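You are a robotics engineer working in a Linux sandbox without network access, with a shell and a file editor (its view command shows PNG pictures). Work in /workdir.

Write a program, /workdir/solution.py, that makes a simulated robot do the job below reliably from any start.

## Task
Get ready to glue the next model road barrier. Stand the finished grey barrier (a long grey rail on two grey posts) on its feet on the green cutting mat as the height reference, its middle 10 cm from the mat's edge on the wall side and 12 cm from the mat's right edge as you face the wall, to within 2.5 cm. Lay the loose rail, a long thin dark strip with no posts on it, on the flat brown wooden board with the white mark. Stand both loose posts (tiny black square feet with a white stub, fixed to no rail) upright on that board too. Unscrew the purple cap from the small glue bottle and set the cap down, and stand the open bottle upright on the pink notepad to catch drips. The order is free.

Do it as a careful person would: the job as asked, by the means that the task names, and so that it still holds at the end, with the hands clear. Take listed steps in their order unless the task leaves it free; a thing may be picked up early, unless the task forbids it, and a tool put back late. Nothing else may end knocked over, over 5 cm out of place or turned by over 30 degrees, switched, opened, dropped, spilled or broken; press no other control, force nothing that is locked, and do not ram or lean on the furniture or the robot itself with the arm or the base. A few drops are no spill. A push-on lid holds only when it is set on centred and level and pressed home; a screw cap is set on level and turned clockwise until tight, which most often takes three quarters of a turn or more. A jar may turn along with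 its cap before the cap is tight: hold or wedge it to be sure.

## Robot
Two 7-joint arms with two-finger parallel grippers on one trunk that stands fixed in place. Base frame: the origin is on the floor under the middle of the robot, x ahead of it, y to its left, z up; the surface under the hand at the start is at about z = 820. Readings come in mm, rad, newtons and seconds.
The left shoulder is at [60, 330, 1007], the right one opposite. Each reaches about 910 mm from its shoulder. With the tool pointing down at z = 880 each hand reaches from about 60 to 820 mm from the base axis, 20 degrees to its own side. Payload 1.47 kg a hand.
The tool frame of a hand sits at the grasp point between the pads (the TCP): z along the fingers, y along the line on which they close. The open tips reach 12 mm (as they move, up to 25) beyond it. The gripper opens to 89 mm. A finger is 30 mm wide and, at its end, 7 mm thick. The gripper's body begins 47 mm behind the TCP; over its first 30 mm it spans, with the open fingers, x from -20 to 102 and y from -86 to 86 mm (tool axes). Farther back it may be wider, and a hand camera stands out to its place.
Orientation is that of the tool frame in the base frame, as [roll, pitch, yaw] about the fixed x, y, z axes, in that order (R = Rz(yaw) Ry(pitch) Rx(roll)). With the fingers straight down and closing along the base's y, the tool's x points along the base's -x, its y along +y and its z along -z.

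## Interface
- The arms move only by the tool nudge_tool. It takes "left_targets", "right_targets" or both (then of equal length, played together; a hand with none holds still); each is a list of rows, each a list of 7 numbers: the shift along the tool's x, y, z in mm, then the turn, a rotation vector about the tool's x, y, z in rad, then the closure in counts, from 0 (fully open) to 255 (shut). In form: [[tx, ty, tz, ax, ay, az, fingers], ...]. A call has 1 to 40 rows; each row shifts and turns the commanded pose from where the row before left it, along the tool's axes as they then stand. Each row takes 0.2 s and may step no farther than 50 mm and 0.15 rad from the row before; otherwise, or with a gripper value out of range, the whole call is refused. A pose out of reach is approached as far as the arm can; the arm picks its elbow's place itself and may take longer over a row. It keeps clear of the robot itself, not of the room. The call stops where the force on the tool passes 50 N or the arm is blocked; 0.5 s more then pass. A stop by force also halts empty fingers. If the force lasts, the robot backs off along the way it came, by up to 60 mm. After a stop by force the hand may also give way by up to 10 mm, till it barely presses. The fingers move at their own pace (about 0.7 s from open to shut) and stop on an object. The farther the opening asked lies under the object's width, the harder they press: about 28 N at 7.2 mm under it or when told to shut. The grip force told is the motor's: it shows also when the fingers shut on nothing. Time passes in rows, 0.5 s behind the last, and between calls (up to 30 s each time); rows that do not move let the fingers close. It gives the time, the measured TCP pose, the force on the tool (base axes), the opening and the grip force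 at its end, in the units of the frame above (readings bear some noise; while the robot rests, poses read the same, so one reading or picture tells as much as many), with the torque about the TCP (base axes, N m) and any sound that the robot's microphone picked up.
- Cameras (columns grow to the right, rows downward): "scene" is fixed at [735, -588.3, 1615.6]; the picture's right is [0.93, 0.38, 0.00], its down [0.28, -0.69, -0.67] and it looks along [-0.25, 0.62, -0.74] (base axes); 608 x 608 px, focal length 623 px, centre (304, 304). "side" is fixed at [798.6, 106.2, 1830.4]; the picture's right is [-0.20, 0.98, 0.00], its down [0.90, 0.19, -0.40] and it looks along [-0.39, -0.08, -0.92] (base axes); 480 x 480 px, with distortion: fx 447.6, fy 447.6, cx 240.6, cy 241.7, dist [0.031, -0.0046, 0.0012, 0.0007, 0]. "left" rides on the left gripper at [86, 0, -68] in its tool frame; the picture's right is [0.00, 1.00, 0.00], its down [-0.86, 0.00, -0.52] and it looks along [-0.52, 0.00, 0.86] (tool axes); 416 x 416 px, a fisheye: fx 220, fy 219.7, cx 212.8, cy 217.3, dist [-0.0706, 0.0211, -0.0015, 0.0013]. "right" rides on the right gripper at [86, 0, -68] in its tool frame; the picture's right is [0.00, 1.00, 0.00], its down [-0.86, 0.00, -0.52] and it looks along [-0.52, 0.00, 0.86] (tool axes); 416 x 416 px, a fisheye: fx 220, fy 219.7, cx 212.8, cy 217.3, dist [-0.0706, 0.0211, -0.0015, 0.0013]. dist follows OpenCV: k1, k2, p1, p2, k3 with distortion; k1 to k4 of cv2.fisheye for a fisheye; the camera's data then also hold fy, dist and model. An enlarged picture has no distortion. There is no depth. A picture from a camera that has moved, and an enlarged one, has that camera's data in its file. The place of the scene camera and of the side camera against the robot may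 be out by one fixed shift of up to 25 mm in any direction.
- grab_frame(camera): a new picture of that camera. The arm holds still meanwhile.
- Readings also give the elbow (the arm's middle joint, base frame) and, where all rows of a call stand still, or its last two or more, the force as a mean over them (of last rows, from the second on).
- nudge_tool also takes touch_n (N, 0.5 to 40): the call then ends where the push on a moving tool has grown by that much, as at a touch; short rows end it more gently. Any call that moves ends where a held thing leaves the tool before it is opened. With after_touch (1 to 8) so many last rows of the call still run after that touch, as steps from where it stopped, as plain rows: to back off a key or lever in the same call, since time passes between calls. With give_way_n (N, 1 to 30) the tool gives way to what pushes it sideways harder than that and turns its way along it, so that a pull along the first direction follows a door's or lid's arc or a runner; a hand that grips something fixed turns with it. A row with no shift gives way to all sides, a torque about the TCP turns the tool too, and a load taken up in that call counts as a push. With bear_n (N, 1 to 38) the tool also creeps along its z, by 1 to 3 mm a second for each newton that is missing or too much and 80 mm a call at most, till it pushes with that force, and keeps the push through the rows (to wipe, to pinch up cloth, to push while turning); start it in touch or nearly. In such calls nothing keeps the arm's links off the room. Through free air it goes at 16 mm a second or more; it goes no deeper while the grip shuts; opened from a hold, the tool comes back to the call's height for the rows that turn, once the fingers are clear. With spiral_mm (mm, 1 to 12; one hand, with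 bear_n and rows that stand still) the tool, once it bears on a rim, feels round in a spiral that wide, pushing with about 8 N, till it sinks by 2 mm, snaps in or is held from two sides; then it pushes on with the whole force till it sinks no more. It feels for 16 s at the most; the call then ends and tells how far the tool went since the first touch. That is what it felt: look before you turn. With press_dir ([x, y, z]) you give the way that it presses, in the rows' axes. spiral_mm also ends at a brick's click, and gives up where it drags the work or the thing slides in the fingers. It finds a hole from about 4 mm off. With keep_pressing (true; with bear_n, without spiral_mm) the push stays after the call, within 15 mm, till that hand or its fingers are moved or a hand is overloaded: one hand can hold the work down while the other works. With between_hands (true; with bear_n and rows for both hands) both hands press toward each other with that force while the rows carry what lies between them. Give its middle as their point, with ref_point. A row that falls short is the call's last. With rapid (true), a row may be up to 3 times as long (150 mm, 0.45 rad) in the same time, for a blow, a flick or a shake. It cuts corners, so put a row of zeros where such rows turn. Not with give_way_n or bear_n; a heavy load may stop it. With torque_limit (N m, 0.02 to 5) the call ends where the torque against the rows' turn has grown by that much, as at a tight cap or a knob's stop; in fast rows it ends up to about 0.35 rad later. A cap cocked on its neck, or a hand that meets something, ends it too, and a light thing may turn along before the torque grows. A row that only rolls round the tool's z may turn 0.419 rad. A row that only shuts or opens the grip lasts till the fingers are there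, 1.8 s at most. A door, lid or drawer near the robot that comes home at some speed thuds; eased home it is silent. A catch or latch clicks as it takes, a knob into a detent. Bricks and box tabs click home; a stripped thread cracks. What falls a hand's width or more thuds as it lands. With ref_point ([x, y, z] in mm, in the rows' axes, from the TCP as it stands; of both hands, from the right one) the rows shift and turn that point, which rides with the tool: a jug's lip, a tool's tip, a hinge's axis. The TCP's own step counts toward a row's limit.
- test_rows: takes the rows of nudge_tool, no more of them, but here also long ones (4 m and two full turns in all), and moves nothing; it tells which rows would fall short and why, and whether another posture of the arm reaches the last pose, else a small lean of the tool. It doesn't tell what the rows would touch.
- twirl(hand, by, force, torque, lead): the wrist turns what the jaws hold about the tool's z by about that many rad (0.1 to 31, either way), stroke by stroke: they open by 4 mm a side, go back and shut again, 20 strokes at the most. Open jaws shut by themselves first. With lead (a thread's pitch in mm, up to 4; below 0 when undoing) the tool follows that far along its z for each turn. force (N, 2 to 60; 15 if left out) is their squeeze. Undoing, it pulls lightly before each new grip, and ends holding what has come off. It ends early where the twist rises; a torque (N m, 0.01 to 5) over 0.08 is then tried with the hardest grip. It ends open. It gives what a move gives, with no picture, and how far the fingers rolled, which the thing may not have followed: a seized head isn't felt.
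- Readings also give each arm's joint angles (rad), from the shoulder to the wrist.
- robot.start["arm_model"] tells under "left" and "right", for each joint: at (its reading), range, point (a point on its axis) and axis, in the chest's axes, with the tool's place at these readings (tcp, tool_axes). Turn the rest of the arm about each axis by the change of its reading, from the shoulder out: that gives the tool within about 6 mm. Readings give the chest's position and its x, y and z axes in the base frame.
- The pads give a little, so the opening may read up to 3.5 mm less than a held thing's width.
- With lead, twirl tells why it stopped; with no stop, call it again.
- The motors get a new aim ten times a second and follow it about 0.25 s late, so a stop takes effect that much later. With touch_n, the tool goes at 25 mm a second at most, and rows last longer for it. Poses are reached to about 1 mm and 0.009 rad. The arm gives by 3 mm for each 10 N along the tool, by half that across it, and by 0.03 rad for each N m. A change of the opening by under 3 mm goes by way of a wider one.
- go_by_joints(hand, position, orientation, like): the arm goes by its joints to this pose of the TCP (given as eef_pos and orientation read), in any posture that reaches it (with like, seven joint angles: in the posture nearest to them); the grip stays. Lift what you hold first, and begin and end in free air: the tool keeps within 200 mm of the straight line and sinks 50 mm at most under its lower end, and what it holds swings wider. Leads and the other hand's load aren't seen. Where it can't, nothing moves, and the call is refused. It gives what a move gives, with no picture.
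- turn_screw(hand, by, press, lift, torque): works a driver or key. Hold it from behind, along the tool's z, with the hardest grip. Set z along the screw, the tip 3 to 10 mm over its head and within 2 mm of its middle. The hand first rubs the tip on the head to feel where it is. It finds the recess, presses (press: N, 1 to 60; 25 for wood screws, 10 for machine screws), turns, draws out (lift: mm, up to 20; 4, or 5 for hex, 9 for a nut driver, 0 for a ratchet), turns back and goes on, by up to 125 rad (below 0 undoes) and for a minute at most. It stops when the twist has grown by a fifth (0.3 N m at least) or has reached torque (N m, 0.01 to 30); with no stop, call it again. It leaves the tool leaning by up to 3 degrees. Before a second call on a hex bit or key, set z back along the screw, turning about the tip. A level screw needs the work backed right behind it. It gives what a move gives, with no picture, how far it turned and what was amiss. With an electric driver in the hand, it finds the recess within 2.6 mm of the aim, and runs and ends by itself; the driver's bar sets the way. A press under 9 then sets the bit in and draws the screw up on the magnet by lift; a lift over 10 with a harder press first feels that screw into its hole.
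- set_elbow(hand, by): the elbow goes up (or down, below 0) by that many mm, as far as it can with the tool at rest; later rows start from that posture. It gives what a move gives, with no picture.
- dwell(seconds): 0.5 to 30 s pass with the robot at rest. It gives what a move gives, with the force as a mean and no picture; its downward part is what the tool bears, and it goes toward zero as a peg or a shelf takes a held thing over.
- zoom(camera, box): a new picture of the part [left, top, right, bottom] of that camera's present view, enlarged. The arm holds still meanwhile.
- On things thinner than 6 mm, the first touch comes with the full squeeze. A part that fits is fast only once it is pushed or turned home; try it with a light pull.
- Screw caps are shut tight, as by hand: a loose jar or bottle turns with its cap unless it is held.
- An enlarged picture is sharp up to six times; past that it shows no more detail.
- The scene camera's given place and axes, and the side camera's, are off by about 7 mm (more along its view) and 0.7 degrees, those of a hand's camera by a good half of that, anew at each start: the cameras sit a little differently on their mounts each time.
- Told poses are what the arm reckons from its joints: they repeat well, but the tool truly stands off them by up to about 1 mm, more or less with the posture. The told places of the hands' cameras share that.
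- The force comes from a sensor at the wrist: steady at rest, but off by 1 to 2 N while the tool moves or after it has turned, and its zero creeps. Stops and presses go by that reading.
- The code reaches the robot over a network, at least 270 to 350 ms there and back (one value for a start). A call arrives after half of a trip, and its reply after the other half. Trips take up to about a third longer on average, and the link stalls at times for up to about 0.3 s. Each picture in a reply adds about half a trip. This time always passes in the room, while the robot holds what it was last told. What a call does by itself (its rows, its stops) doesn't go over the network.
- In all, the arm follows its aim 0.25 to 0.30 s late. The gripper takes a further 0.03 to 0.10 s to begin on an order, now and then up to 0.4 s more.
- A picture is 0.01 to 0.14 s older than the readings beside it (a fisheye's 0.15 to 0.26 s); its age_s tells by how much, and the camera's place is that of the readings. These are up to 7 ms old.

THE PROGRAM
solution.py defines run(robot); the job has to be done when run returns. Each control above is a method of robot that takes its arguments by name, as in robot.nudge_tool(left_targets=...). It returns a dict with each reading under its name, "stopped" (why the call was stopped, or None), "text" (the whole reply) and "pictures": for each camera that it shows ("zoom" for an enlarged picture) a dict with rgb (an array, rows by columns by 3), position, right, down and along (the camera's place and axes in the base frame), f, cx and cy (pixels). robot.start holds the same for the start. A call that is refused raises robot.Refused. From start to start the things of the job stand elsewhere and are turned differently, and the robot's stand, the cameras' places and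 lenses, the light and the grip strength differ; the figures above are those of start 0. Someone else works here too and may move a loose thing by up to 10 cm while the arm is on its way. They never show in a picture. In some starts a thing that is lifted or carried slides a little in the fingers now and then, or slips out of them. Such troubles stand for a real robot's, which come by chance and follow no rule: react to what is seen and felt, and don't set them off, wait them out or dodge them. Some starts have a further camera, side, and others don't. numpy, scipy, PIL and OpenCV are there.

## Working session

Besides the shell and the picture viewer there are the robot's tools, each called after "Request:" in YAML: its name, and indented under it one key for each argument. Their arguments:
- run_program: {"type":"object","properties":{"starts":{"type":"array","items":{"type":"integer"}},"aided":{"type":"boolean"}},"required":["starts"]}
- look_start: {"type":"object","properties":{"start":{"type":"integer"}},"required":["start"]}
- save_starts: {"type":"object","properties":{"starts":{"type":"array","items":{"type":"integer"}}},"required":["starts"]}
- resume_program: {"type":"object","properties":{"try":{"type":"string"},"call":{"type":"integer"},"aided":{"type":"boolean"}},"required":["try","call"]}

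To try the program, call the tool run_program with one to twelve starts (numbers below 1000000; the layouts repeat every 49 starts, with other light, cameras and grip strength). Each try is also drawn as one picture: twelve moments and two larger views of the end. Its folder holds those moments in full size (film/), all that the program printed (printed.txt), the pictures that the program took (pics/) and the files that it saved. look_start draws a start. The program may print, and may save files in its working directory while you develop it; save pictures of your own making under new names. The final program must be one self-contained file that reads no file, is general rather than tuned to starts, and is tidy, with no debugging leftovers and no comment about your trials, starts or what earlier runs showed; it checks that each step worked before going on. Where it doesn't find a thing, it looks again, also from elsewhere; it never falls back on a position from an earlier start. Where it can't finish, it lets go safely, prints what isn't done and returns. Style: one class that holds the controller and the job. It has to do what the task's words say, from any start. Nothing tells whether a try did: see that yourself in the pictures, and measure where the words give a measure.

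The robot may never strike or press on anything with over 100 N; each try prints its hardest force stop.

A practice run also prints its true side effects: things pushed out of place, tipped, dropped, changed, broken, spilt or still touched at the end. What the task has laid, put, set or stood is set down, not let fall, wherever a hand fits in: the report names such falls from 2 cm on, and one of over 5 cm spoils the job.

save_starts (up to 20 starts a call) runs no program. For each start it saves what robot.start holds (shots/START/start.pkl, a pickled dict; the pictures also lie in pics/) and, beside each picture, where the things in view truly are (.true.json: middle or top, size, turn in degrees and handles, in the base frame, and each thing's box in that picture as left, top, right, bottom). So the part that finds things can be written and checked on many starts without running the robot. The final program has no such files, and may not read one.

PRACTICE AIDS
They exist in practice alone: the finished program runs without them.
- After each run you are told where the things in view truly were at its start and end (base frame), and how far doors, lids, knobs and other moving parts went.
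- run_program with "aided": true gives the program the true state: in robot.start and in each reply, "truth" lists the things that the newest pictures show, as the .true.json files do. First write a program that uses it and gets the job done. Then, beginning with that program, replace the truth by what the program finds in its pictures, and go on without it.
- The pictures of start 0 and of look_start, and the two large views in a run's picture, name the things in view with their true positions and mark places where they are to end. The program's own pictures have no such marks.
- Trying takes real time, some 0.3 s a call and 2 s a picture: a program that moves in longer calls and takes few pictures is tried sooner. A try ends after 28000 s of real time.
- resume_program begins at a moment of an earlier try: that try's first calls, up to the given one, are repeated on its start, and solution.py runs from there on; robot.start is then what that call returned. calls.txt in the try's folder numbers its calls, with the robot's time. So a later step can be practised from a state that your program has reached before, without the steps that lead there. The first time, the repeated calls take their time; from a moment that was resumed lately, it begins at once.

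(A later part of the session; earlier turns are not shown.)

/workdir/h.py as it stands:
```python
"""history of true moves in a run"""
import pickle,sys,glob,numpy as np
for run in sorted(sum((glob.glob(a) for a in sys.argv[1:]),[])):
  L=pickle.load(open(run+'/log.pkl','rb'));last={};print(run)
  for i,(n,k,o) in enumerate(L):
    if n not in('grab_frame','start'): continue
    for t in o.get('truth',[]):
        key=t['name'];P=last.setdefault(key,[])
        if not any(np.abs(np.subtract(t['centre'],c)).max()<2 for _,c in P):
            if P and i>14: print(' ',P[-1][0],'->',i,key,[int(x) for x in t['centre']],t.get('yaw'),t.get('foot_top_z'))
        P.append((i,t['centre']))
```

Request:
run_program:
  starts: [20,21,22,23,24,25,26,27]
  aided: true

```text
start 20: the program ran to its end; ended at 363 s after 167 calls; force stops 0; side effects: none; picture: runs/018_start20/film.png
truly, at the start (base frame, mm): grey model barrier middle [304.0, -140.0, 829.0], turned -90.0 degrees; cutting mat middle [665.0, 100.0, 821.0], turned -90.0 degrees; barrier rail middle [330.0, 380.0, 852.0], turned -90.0 degrees; diorama base board middle [393.0, 121.0, 824.0], turned -96.0 degrees; super glue bottle middle [430.0, -60.0, 862.0], turned -90.0 degrees; sticky notes middle [386.0, -369.0, 825.0], turned 127.0 degrees; barrier post middle [269.0, 169.0, 829.0], turned 177.0 degrees; barrier post middle [297.0, 19.0, 829.0], turned -34.0 degrees; super glue cap middle [430.0, -60.0, 892.0], turned -90.0 degrees; sanding block middle [330.0, 380.0, 835.0], turned 0.0 degrees; glued barrier rail middle [640.0, 159.0, 836.0], turned -106.0 degrees; glued barrier post middle [630.0, 91.0, 832.0], turned -100.0 degrees; pigment dish middle [550.0, -190.0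, 826.0], turned -90.0 degrees; glued barrier post middle [666.0, 225.0, 832.0], turned -106.0 degrees; brown paint dish middle [640.0, -190.0, 826.0], turned -90.0 degrees; pencil middle [640.0, 365.0, 824.0], turned 2.0 degrees
truly, at the end (base frame, mm): grey model barrier middle [716.0, -4.0, 832.0], turned -100.0 degrees; cutting mat middle [665.0, 100.0, 821.0], turned -90.0 degrees; barrier rail middle [364.0, 124.0, 831.0], turned -96.0 degrees; diorama base board middle [393.0, 121.0, 824.0], turned -96.0 degrees; super glue bottle middle [388.0, -369.0, 872.0], turned -92.0 degrees; sticky notes middle [386.0, -369.0, 825.0], turned 127.0 degrees; barrier post middle [406.0, 39.0, 838.0], turned 145.0 degrees; barrier post middle [423.0, 199.0, 838.0], turned -36.0 degrees; primer spray button middle [580.0, -485.0, 972.0], slid to -0.0 (shut 0.0, open 3.0); sanding block middle [330.0, 380.0, 835.0], turned 0.0 degrees; primer can middle [580.0, -485.0, 891.0], turned -90.0 degrees; scouring sponge middle [580.0, -380.0, 836.0]; rusty model barrier middle [550.0, 560.0, 829.0], turned -90.0 degrees; pencil middle [640.0, 365.0, 824.0], turned 2.0 degrees; pigment dish middle [550.0, -190.0, 826.0], turned -90.0 degrees; black pigment brush middle [630.0, -295.0, 825.0], turned 0.0 degrees
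truly, parts that move: primer spray button slides from 0 (shut) to 3 (open) mm: -0 at the start, -0 to -0 on the way, -0 at the end; height gauge head slides from 0 (shut) to 95 (open) mm: 60 at the start, 60 to 60 on the way, 60 at the end
Everything is in its place.

start 21: the program ran to its end; ended at 393 s after 175 calls; force stops 0; side effects: none; picture: runs/018_start21/film.png
truly, at the start (base frame, mm): grey model barrier middle [425.0, -154.0, 829.0], turned -90.0 degrees; cutting mat middle [815.0, 0.0, 821.0], turned -90.0 degrees; barrier rail middle [480.0, 280.0, 852.0], turned -90.0 degrees; diorama base board middle [601.0, 111.0, 824.0], turned 91.0 degrees; super glue bottle middle [580.0, -160.0, 862.0], turned -90.0 degrees; sticky notes middle [571.0, -241.0, 825.0], turned 139.0 degrees; barrier post middle [426.0, 84.0, 829.0], turned 9.0 degrees; barrier post middle [499.0, -66.0, 829.0], turned -30.0 degrees; super glue cap middle [580.0, -160.0, 892.0], turned -90.0 degrees; sanding block middle [480.0, 280.0, 835.0], turned 0.0 degrees; pigment dish middle [700.0, -290.0, 826.0], turned -90.0 degrees
truly, at the end (base frame, mm): grey model barrier middle [866.0, -106.0, 832.0], turned -150.0 degrees; cutting mat middle [815.0, 0.0, 821.0], turned -90.0 degrees; barrier rail middle [574.0, 113.0, 831.0], turned -89.0 degrees; diorama base board middle [601.0, 111.0, 824.0], turned 91.0 degrees; super glue bottle middle [572.0, -241.0, 872.0], turned -81.0 degrees; sticky notes middle [571.0, -241.0, 825.0], turned 139.0 degrees; barrier post middle [620.0, 190.0, 838.0], turned 0.0 degrees; barrier post middle [623.0, 32.0, 838.0], turned -29.0 degrees; sanding block middle [480.0, 280.0, 835.0], turned 0.0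 degrees; rusty model barrier middle [700.0, 460.0, 829.0], turned -90.0 degrees; pigment dish middle [700.0, -290.0, 826.0], turned -90.0 degrees; scouring sponge middle [730.0, -480.0, 836.0]; primer can middle [730.0, -585.0, 891.0], turned -90.0 degrees; super glue cap middle [578.0, -78.0, 836.0], turned -130.0 degrees
truly, parts that move: primer spray button slides from 0 (shut) to 3 (open) mm: -0 at the start, -0 to -0 on the way, -0 at the end
Everything is in its place.

start 22: the program ran to its end; ended at 381 s after 161 calls; force stops 0; side effects: none; picture: runs/018_start22/film.png
truly, at the start (base frame, mm): grey model barrier middle [377.0, -290.0, 829.0], turned -90.0 degrees; cutting mat middle [715.0, 0.0, 821.0], turned -90.0 degrees; barrier rail middle [380.0, 280.0, 852.0], turned -90.0 degrees; diorama base board middle [490.0, 50.0, 824.0], turned -90.0 degrees; super glue bottle middle [480.0, -160.0, 862.0], turned -90.0 degrees; sticky notes middle [461.0, -515.0, 825.0], turned 45.0 degrees; barrier post middle [352.0, 31.0, 829.0], turned -24.0 degrees; barrier post middle [342.0, -38.0, 829.0], turned -23.0 degrees; super glue cap middle [480.0, -160.0, 892.0], turned -90.0 degrees; glued barrier rail middle [690.0, 59.0, 836.0], turned -106.0 degrees; glued barrier post middle [680.0, -9.0, 832.0], turned -100.0 degrees; glued barrier post middle [716.0, 125.0, 832.0], turned -106.0 degrees; sanding block middle [380.0, 280.0, 835.0], turned 0.0 degrees; pencil middle [690.0, 265.0, 824.0], turned 2.0 degrees; pigment dish middle [600.0, -290.0, 826.0], turned -90.0 degrees; blue model barrier middle [845.0, 85.0, 832.0], turned -89.0 degrees
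truly, at the end (base frame, mm): grey model barrier middle [764.0, -107.0, 832.0], turned -110.0 degrees; cutting mat middle [715.0, 0.0, 821.0], turned -90.0 degrees; barrier rail middle [464.0, 51.0, 831.0], turned -90.0 degrees; diorama base board middle [490.0, 50.0, 824.0], turned -90.0 degrees; super glue bottle middle [464.0, -517.0, 872.0], turned -105.0 degrees; sticky notes middle [461.0, -515.0, 825.0], turned 45.0 degrees; barrier post middle [511.0, 129.0, 838.0], turned -29.0 degrees; barrier post middle [513.0, -31.0, 838.0], turned -30.0 degrees; sanding block middle [380.0, 280.0, 835.0], turned 0.0 degrees; rusty model barrier middle [600.0, 460.0, 829.0], turned -90.0 degrees; primer spray button middle [630.0, -585.0, 972.0], slid to -0.0 (shut 0.0, open 3.0); pigment dish middle [600.0, -290.0, 826.0], turned -90.0 degrees; scouring sponge middle [630.0, -480.0, 836.0]; primer can middle [630.0, -585.0, 891.0], turned -90.0 degrees; super glue cap middle [386.0, -110.0, 836.0], turned -164.0 degrees; black pigment brush middle [680.0, -395.0, 825.0], turned 0.0 degrees
truly, parts that move: primer spray button slides from 0 (shut) to 3 (open) mm: -0 at the start, -0 to -0 on the way, -0 at the end; height gauge head slides from 0 (shut) to 95 (open) mm: 60 at the start, 60 to 60 on the way, 60 at the end
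Everything is in its place.

start 23: the program ran to its end; ended at 397 s after 173 calls; force stops 0; side effects: none; picture: runs/018_start23/film.png
truly, at the start (base frame, mm): grey model barrier middle [422.0, -259.0, 829.0], turned -90.0 degrees; cutting mat middle [765.0, 0.0, 821.0], turned -90.0 degrees; barrier rail middle [430.0, 280.0, 852.0], turned -90.0 degrees; diorama base board middle [553.0, 68.0, 824.0], turned 90.0 degrees; super glue bottle middle [530.0, -160.0, 862.0], turned -90.0 degrees; sticky notes middle [544.0, -451.0, 825.0], turned -12.0 degrees; barrier post middle [395.0, 53.0, 829.0], turned -60.0 degrees; barrier post middle [360.0, -53.0, 829.0], turned -58.0 degrees; super glue cap middle [530.0, -160.0, 892.0], turned -90.0 degrees; sanding block middle [430.0, 280.0, 835.0], turned 0.0 degrees
truly, at the end (base frame, mm): grey model barrier middle [816.0, -107.0, 832.0], turned -150.0 degrees; cutting mat middle [765.0, 0.0, 821.0], turned -90.0 degrees; barrier rail middle [525.0, 66.0, 831.0], turned -90.0 degrees; diorama base board middle [553.0, 68.0, 824.0], turned 90.0 degrees; super glue bottle middle [545.0, -452.0, 872.0], turned -92.0 degrees; sticky notes middle [544.0, -451.0, 825.0], turned -12.0 degrees; barrier post middle [573.0, 146.0, 838.0], turned -59.0 degrees; barrier post middle [574.0, -13.0, 838.0], turned -60.0 degrees; sanding block middle [430.0, 280.0, 835.0], turned 0.0 degrees; rusty model barrier middle [650.0, 460.0, 829.0], turned -90.0 degrees; pigment dish middle [650.0, -290.0, 826.0], turned -90.0 degrees; scouring sponge middle [680.0, -480.0, 836.0]; primer can middle [680.0, -585.0, 891.0], turned -90.0 degrees; super glue cap middle [466.0, -94.0, 836.0],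 turned -110.0 degrees; black pigment brush middle [730.0, -395.0, 825.0], turned 0.0 degrees; red paint brush middle [730.0, -360.0, 825.0], turned 0.0 degrees
truly, parts that move: primer spray button slides from 0 (shut) to 3 (open) mm: -0 at the start, -0 to -0 on the way, -0 at the end; height gauge head slides from 0 (shut) to 95 (open) mm: 60 at the start, 60 to 60 on the way, 60 at the end
Everything is in its place.

start 24: the program ran to its end; ended at 567 s after 263 calls; force stops 0; side effects: super glue tipped; notes was pushed out of place; super glue was dropped, not set down; picture: runs/018_start24/film.png
truly, at the start (base frame, mm): grey model barrier middle [404.0, -125.0, 829.0], turned -90.0 degrees; cutting mat middle [765.0, 50.0, 821.0], turned -90.0 degrees; barrier rail middle [430.0, 330.0, 852.0], turned -90.0 degrees; diorama base board middle [532.0, 123.0, 824.0], turned 93.0 degrees; super glue bottle middle [530.0, -110.0, 862.0], turned -90.0 degrees; sticky notes middle [456.0, -383.0, 825.0], turned 47.0 degrees; barrier post middle [379.0, 146.0, 829.0], turned -169.0 degrees; barrier post middle [451.0, 75.0, 829.0], turned 43.0 degrees; super glue cap middle [530.0, -110.0, 892.0], turned -90.0 degrees; sanding block middle [430.0, 330.0, 835.0], turned 0.0 degrees; pigment dish middle [650.0, -240.0, 826.0], turned -90.0 degrees
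truly, at the end (base frame, mm): grey model barrier middle [813.0, -57.0, 832.0], turned -151.0 degrees; cutting mat middle [765.0, 50.0, 821.0], turned -90.0 degrees; barrier rail middle [500.0, 130.0, 831.0], turned -88.0 degrees; diorama base board middle [532.0, 123.0, 824.0], turned 93.0 degrees; super glue bottle middle [358.0, -373.0, 834.0], turned -123.0 degrees; sticky notes middle [433.0, -431.0, 825.0], turned 55.0 degrees; barrier post middle [559.0, 42.0, 838.0], turned 152.0 degrees; barrier post middle [551.0, 202.0, 838.0], turned 63.0 degrees; sanding block middle [430.0, 330.0, 835.0], turned 0.0 degrees; primer spray button middle [680.0, -535.0, 972.0], slid to -0.0 (shut 0.0, open 3.0); rusty model barrier middle [650.0, 510.0, 829.0], turned -90.0 degrees; primer can middle [680.0, -535.0, 891.0], turned -90.0 degrees; scouring sponge middle [680.0, -430.0, 836.0]; pigment dish middle [650.0, -240.0, 826.0], turned -90.0 degrees; super glue cap middle [451.0, -48.0, 836.0], turned -165.0 degrees; black pigment brush middle [730.0, -345.0, 825.0], turned 0.0 degrees
truly, parts that move: primer spray button slides from 0 (shut) to 3 (open) mm: -0 at the start, -0 to -0 on the way, -0 at the end; height gauge head slides from 0 (shut) to 95 (open) mm: 60 at the start, 60 to 60 on the way, 60 at the end
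Trouble: stopped in row 3 (right hand): the held thing left the tool; the commanded pose is now the measured one
Trouble: the bottle slipped out of the fingers
Trouble: the bottle is nowhere to be seen
Trouble: the rail slipped out of the fingers
Trouble: the bottle is no longer under the hand
Trouble: the fingers missed the open bottle
Trouble: the bottle is no longer under the hand
Trouble: the bottle is no longer under the hand
Trouble: the bottle is no longer under the hand
Trouble: the bottle is no longer under the hand
Not seen in its place: bottle

start 25: the program ran to its end; ended at 395 s after 174 calls; force stops 0; side effects: none; picture: runs/018_start25/film.png
truly, at the start (base frame, mm): grey model barrier middle [324.0, -88.0, 829.0], turned -90.0 degrees; cutting mat middle [715.0, -50.0, 821.0], turned -90.0 degrees; barrier rail middle [380.0, 230.0, 852.0], turned -90.0 degrees; diorama base board middle [490.0, 0.0, 824.0], turned -90.0 degrees; super glue bottle middle [480.0, -210.0, 862.0], turned -90.0 degrees; sticky notes middle [430.0, -398.0, 825.0], turned 170.0 degrees; barrier post middle [353.0, 54.0, 829.0], turned -139.0 degrees; barrier post middle [377.0, -38.0, 829.0], turned 62.0 degrees; super glue cap middle [480.0, -210.0, 892.0], turned -90.0 degrees; sanding block middle [380.0, 230.0, 835.0], turned 0.0 degrees; glued barrier rail middle [690.0, 9.0, 836.0], turned -106.0 degrees
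truly, at the end (base frame, mm): grey model barrier middle [765.0, -155.0, 832.0], turned -100.0 degrees; cutting mat middle [715.0, -50.0, 821.0], turned -90.0 degrees; barrier rail middle [463.0, 1.0, 831.0], turned -89.0 degrees; diorama base board middle [490.0, 0.0, 824.0], turned -90.0 degrees; super glue bottle middle [432.0, -398.0, 872.0], turned -89.0 degrees; sticky notes middle [430.0, -398.0, 825.0], turned 170.0 degrees; barrier post middle [511.0, -79.0, 838.0], turned -152.0 degrees; barrier post middle [510.0, 81.0, 838.0], turned 61.0 degrees; sanding block middle [380.0, 230.0, 835.0], turned 0.0 degrees; rusty model barrier middle [600.0, 410.0, 829.0], turned -90.0 degrees; pigment dish middle [600.0, -340.0, 826.0], turned -90.0 degrees; super glue cap middle [388.0, -158.0, 836.0], turned -94.0 degrees; scouring sponge middle [630.0, -530.0, 836.0]; primer can middle [630.0, -635.0, 891.0], turned -90.0 degrees; red paint brush middle [680.0, -410.0, 825.0], turned 0.0 degrees; black pigment brush middle [680.0, -445.0, 825.0], turned 0.0 degrees
truly, parts that move: primer spray button slides from 0 (shut) to 3 (open) mm: -0 at the start, -0 to -0 on the way, -0 at the end; height gauge head slides from 0 (shut) to 95 (open) mm: 60 at the start, 60 to 60 on the way, 60 at the end
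Trouble: the first post is not where it was
Everything is in its place.

start 26: the program ran to its end; ended at 390 s after 171 calls; force stops 0; side effects: none; picture: runs/018_start26/film.png
truly, at the start (base frame, mm): grey model barrier middle [461.0, -295.0, 829.0], turned -90.0 degrees; cutting mat middle [815.0, 0.0, 821.0], turned -90.0 degrees; barrier rail middle [480.0, 280.0, 852.0], turned -90.0 degrees; diorama base board middle [605.0, 0.0, 824.0], turned -88.0 degrees; super glue bottle middle [580.0, -160.0, 862.0], turned -90.0 degrees; sticky notes middle [578.0, -489.0, 825.0], turned 94.0 degrees; barrier post middle [521.0, 78.0, 829.0], turned 61.0 degrees; barrier post middle [483.0, -46.0, 829.0], turned 143.0 degrees; super glue cap middle [580.0, -160.0, 892.0], turned -90.0 degrees; sanding block middle [480.0, 280.0, 835.0], turned 0.0 degrees; pigment dish middle [700.0, -290.0, 826.0], turned -90.0 degrees
truly, at the end (base frame, mm): grey model barrier middle [864.0, -106.0, 832.0], turned -150.0 degrees; cutting mat middle [815.0, 0.0, 821.0], turned -90.0 degrees; barrier rail middle [579.0, -1.0, 831.0], turned -87.0 degrees; diorama base board middle [605.0, 0.0, 824.0], turned -88.0 degrees; super glue bottle middle [578.0, -490.0, 872.0], turned -85.0 degrees; sticky notes middle [578.0, -489.0, 825.0], turned 94.0 degrees; barrier post middle [630.0, -79.0, 838.0], turned 63.0 degrees; barrier post middle [623.0, 81.0, 838.0], turned 153.0 degrees; sanding block middle [480.0, 280.0, 835.0], turned 0.0 degrees; super glue cap middle [497.0, -127.0, 836.0], turned -110.0 degrees; rusty model barrier middle [700.0, 460.0, 829.0], turned -90.0 degrees; primer spray button middle [730.0, -585.0, 972.0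], slid to -0.0 (shut 0.0, open 3.0); pigment dish middle [700.0, -290.0, 826.0], turned -90.0 degrees; scouring sponge middle [730.0, -480.0, 836.0]; primer can middle [730.0, -585.0, 891.0], turned -90.0 degrees
truly, parts that move: primer spray button slides from 0 (shut) to 3 (open) mm: -0 at the start, -0 to -0 on the way, -0 at the end
Everything is in its place.

start 27: the program ran to its end; ended at 384 s after 169 calls; force stops 0; side effects: none; picture: runs/018_start27/film.png
truly, at the start (base frame, mm): grey model barrier middle [406.0, -228.0, 829.0], turned -90.0 degrees; cutting mat middle [765.0, 0.0, 821.0], turned -90.0 degrees; barrier rail middle [430.0, 280.0, 852.0], turned -90.0 degrees; diorama base board middle [505.0, 6.0, 824.0], turned -87.0 degrees; super glue bottle middle [530.0, -160.0, 862.0], turned -90.0 degrees; sticky notes middle [462.0, -484.0, 825.0], turned -83.0 degrees; barrier post middle [399.0, 57.0, 829.0], turned -91.0 degrees; barrier post middle [590.0, 3.0, 829.0], turned 27.0 degrees; super glue cap middle [530.0, -160.0, 892.0], turned -90.0 degrees; sanding block middle [430.0, 280.0, 835.0], turned 0.0 degrees; glued barrier rail middle [740.0, 59.0, 836.0], turned -106.0 degrees; pigment dish middle [650.0, -290.0, 826.0], turned -90.0 degrees; glued barrier post middle [730.0, -8.0, 832.0], turned -100.0 degrees
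truly, at the end (base frame, mm): grey model barrier middle [817.0, -106.0, 832.0], turned -130.0 degrees; cutting mat middle [765.0, 0.0, 821.0], turned -90.0 degrees; barrier rail middle [479.0, 5.0, 831.0], turned -88.0 degrees; diorama base board middle [505.0, 6.0, 824.0], turned -87.0 degrees; super glue bottle middle [465.0, -484.0, 872.0], turned -103.0 degrees; sticky notes middle [462.0, -484.0, 825.0], turned -83.0 degrees; barrier post middle [525.0, 88.0, 838.0], turned -117.0 degrees; barrier post middle [531.0, -73.0, 838.0], turned 32.0 degrees; sanding block middle [430.0, 280.0, 835.0], turned 0.0 degrees; rusty model barrier middle [650.0, 460.0, 829.0], turned -90.0 degrees; pigment dish middle [650.0, -290.0, 826.0], turned -90.0 degrees; scouring sponge middle [680.0, -480.0, 836.0]; super glue cap middle [403.0, -92.0, 836.0], turned -140.0 degrees; primer can middle [680.0, -585.0, 891.0], turned -90.0 degrees; black pigment brush middle [730.0, -395.0, 825.0], turned 0.0 degrees; red paint brush middle [730.0, -360.0, 825.0], turned 0.0 degrees
truly, parts that move: primer spray button slides from 0 (shut) to 3 (open) mm: -0 at the start, -0 to -0 on the way, -0 at the end; height gauge head slides from 0 (shut) to 95 (open) mm: 60 at the start, 60 to 60 on the way, 60 at the end
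Everything is in its place.
```

```bash
cd /workdir && python h.py runs/018_start24; awk '/^(6[5-9]|[7-9][0-9]|10[0-9]) |^##/' runs/018_start24/trace.txt | cut -c1-260 | head -52; grep -B12 "missed the open" runs/018_start24/trace.txt | cut -c1-200;  grep -B5 "rail slipped" runs/018_start24/trace.txt | cut -c1-200
```

```text
runs/018_start24
  17 -> 17 blue model barrier [965, 190, 829] -90.0 [820.0, 839.0]
  24 -> 34 grey model barrier [416, -123, 829] -79.0 [820.0, 839.0]
  40 -> 47 grey model barrier [813, -57, 853] -151.0 [844.0, 863.0]
  47 -> 53 grey model barrier [813, -57, 832] -151.0 [823.0, 842.0]
  58 -> 92 super glue bottle [532, -110, 862] -90.0 [820.0, 905.0]
  58 -> 92 super glue cap [451, -48, 836] -165.0 [820.0, 852.0]
  97 -> 109 super glue bottle [358, -373, 834] -123.0 [819.0, 848.0]
  97 -> 109 sticky notes [433, -431, 825] 55.0 [820.0, 830.0]
  152 -> 164 barrier rail [500, 130, 831] -88.0 [829.0, 832.0]
  173 -> 173 barrier post [551, 202, 858] 63.0 [848.0, 867.0]
  179 -> 179 barrier post [551, 202, 838] 63.0 [829.0, 848.0]
  183 -> 190 barrier post [558, 42, 863] 152.0 [853.0, 872.0]
  190 -> 196 barrier post [559, 42, 838] 152.0 [829.0, 848.0]
## Trouble: stopped in row 3 (right hand): the held thing left the tool; the commanded pose is now the measured one
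65 161 cap grip<close_on l 2  [531.0, -107.0, 943.5, -125.3, 28.1] F [0.3, 0.1, 0.3] w 33.6 0.1  
66 164 cap close_on<unscrew l 10 T [531.2, -107.3, 895.5, -125.3, 28.1] F [-0.2, -0.1, 0.1] w 33.6 0.0  
67 166 cap grip<close_on l 2  [532.2, -107.4, 896.4, -125.2, 28.1] F [2.3, -1.1, 0.0] w 20.3 28.2  
68 170 cap unscrew<open_bottle l 19  [530.8, -108.2, 897.6, -30.2, 28.1] F [-0.7, -2.3, 2.8] w 20.3 27.3  
69 172 cap grip<unscrew l 2  [531.1, -107.0, 896.2, -30.1, 28.1] F [0.1, 0.0, 0.1] w 34.3 0.0  
70 175 cap unscrew<open_bottle l 13  [531.1, -105.9, 895.8, -125.3, 27.8] F [-0.1, -0.2, -0.1] w 34.3 0.1  
71 177 cap grip<unscrew l 2  [531.5, -106.2, 896.1, -125.1, 27.8] F [3.1, -1.4, 0.1] w 19.9 28.0  
72 182 cap unscrew<open_bottle l 19  [529.8, -107.3, 897.4, -30.1, 28.2] F [0.4, -2.5, 2.2] w 19.9 28.2  
73 183 cap grip<unscrew l 2  [529.9, -105.9, 896.5, -30.1, 28.4] F [0.2, -0.1, 0.2] w 34.3 0.1  
74 187 cap unscrew<open_bottle l 13  [529.2, -105.3, 896.2, -124.9, 28.0] F [0.2, 0.0, -0.1] w 34.3 0.1  
75 188 cap grip<unscrew l 2  [530.7, -105.5, 896.5, -124.8, 27.8] F [3.5, -1.9, -0.1] w 20.3 27.9  
76 193 cap unscrew<open_bottle l 19  [529.0, -106.8, 898.0, -30.0, 28.5] F [1.4, -2.0, 1.7] w 20.3 27.9  
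77 195 cap unscrew<open_bottle l 7 T [529.0, -105.2, 903.4, -30.0, 28.3] F [-0.4, -0.2, 0.0] w 20.3 28.0  
78 199 cap carry<deliver l 13  [527.9, -105.5, 1005.9, -30.2, 28.3] F [-0.1, -0.4, -0.1] w 20.3 27.9  
79 202 cap carry<deliver l 11  [449.3, -46.0, 866.7, -30.0, 28.4] F [0.1, -0.3, 0.0] w 20.3 27.9  
80 209 cap feel_down<set_down l 34 T [449.3, -46.6, 838.4, -30.1, 28.3] F [0.1, 0.0, 0.3] w 20.3 28.0 stopped in row 30 (left hand): touch 
81 210 cap feel_down<set_down l 5 T [449.2, -46.5, 838.4, -30.1, 28.3] F [-0.1, -0.2, 0.6] w 20.3 27.8 stopped in row 3 (left hand): touch 
82 212 cap grip<set_down l 2  [449.2, -46.5, 838.4, -30.1, 28.3] F [0.0, -0.1, 0.0] w 34.3 0.1  
83 214 cap set_down<open_bottle l 4  [448.6, -45.7, 885.1, -30.1, 28.2] F [0.0, 0.0, -0.1] w 34.3 0.0  
84 215 cap rise<park l 4  [450.0, -45.2, 1000.3, -30.1, 28.2] F [-0.2, 0.1, 0.1] w 34.3 0.1  
85 219 cap park<open_bottle l 13  [400.7, 401.7, 1028.8, 0.1, 9.7] F [-0.1, -0.3, 0.1] w 34.3 0.0  
86 220 cap feel_down<set_down r 6 T [531.9, -107.1, 849.7, 100.1, 67.8] F [0.0, -0.1, 0.1] w 26.2 27.9 stopped in row 2 (right hand): touch 
87 222 cap feel_down<set_down r 6 T [531.9, -107.1, 849.7, 100.1, 67.8] F [0.3, -0.2, 0.1] w 26.2 27.3 stopped in row 3 (right hand): touch 
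88 223 cap grip<set_down r 2  [531.9, -107.1, 849.7, 100.1, 67.8] F [0.2, 0.0, -0.2] w 45.1 0.1  
89 226 cap set_down<open_bottle r 8  [530.9, -108.1, 939.4, 99.9, 67.6] F [-0.2, 0.2, -0.5] w 45.1 0.1  
90 229 cap fly<hover r 14  [402.7, -83.6, 959.6, 35.7, 15.3] F [0.0, 0.0, -0.2] w 88.9 0.0  
91 cap set_elbow right fly<hover
92 cap grab_frame right glance<find
93 235 bottle fly<hover r 11  [396.2, -376.2, 959.8, -7.8, 15.1] F [0.1, -0.1, 0.0] w 88.9 0.2  
94 bottle set_elbow right fly<hover
95 bottle grab_frame right glance<find
96 241 bottle fly<take_hold r 11  [531.8, -108.2, 904.3, 30.0, 0.1] F [0.0, 0.2, 0.0] w 88.9 0.1  
97 bottle grab_frame right glance<take_hold
98 242 bottle close_on<take_hold r 1  [533.9, -110.5, 904.4, 30.0, 0.1] F [-0.2, 0.1, 0.1] w 88.9 0.1  
99 244 bottle grip<close_on r 2  [533.9, -110.5, 904.4, 30.0, 0.1] F [0.2, -0.1, -0.2] w 44.4 0.0  
100 247 bottle close_on<take_hold r 10 T [533.3, -110.3, 858.8, 30.0, 0.1] F [-0.2, 0.2, 0.1] w 44.4 0.1  
101 249 bottle grip<close_on r 2  [533.4, -110.2, 859.3, 30.0, 0.1] F [0.0, 0.0, 0.2] w 26.9 28.2  
102 250 bottle carry<deliver r 3  [533.4, -109.8, 880.6, 30.0, 0.1] F [0.0, 0.1, -0.4] w 26.9 27.9  
103 255 bottle carry<deliver r 19  [456.7, -384.3, 889.7, -3.5, -0.1] F [-0.1, 0.7, -0.6] w 15.7 28.0  
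## Trouble: the bottle slipped out of the fingers
104 257  set_down<let_go r 7  [456.8, -385.2, 971.1, -3.5, 0.1] F [0.2, 0.0, -0.4] w 15.7 28.3  
105 258  rise<park r 1  [456.8, -384.5, 1000.6, -3.5, 0.1] F [0.0, 1.0, 0.3] w 15.7 27.9  
106 260  park<let_go r 2  [400.4, -399.6, 1030.0, 0.1, 10.3] F [0.4, -0.2, -0.5] w 15.7 26.7  
107 262 bottle fly<hover r 5  [398.8, -377.3, 960.0, -7.8, 15.3] F [0.0, 0.0, 0.3] w 88.9 0.0  ['heard: thud']
108 bottle set_elbow right fly<hover
109 bottle grab_frame right glance<find
## Trouble: the bottle is nowhere to be seen
## Trouble: the rail slipped out of the fingers
## Trouble: the bottle is no longer under the hand
## Trouble: the fingers missed the open bottle
## Trouble: the bottle is no longer under the hand
## Trouble: the bottle is no longer under the hand
206 457  rise<park r 3  [379.6, -388.7, 999.5, -0.1, 0.0] F [0.5, -0.2, 0.1] w 88.9 0.0  
207 459  park<let_go r 2  [400.0, -399.6, 1029.7, -0.1, 10.1] F [0.1, -0.2, 0.8] w 88.9 0.1  
208 461 bottle fly<hover r 5  [320.9, -377.4, 960.3, -10.3, 15.3] F [0.4, -0.5, 0.2] w 88.9 0.0  
209 bottle grab_frame right glance<find
210 464 bottle fly<take_hold r 6  [382.5, -389.8, 904.0, -29.7, 0.1] F [0.4, -0.5, 0.3] w 88.9 0.1  
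211 bottle grab_frame right glance<take_hold
212 466 bottle close_on<take_hold r 1  [376.9, -388.0, 904.5, -30.2, 0.1] F [0.7, -0.1, 0.2] w 88.9 0.2  
213 468 bottle grip<close_on r 2  [377.1, -388.0, 904.4, -30.2, 0.1] F [0.3, 0.0, 0.3] w 44.8 0.0  
214 471 bottle close_on<take_hold r 10 T [377.3, -387.8, 859.0, -30.3, 0.0] F [0.1, 0.0, -0.2] w 44.4 0.0  
215 472 bottle grip<close_on r 2  [377.3, -387.7, 859.3, -30.2, 0.1] F [-0.1, 0.0, -0.2] w 0.0 19.7  
216 474 bottle grip<close_on r 2  [377.3, -387.7, 859.2, -30.2, 0.1] F [0.0, -0.2, -0.2] w 45.5 0.0  
## Trouble: the fingers missed the open bottle
155 355 rail close_on<take_hold l 7 T [430.7, 265.7, 868.0, -90.1, 14.8] F [0.2, 0.2, 0.0] w 21.7 0.1  
156 358 rail feel_down<close_on l 10 T [432.1, 266.1, 857.5, -90.1, 14.8] F [-0.1, 0.2, 0.0] w 21.7 0.1  
157 359 rail grip<close_on l 2  [432.1, 266.0, 857.5, -90.1, 14.8] F [0.0, 0.0, 0.1] w 10.5 27.2  
158 361 rail carry<deliver l 3  [431.3, 265.6, 877.8, -90.1, 14.8] F [0.2, 0.1, 0.0] w 10.5 28.2  
159 365 rail carry<deliver l 15  [508.7, 55.2, 860.2, -87.7, 14.9] F [0.0, 0.2, -0.1] w 0.0 22.5  
## Trouble: the rail slipped out of the fingers
```

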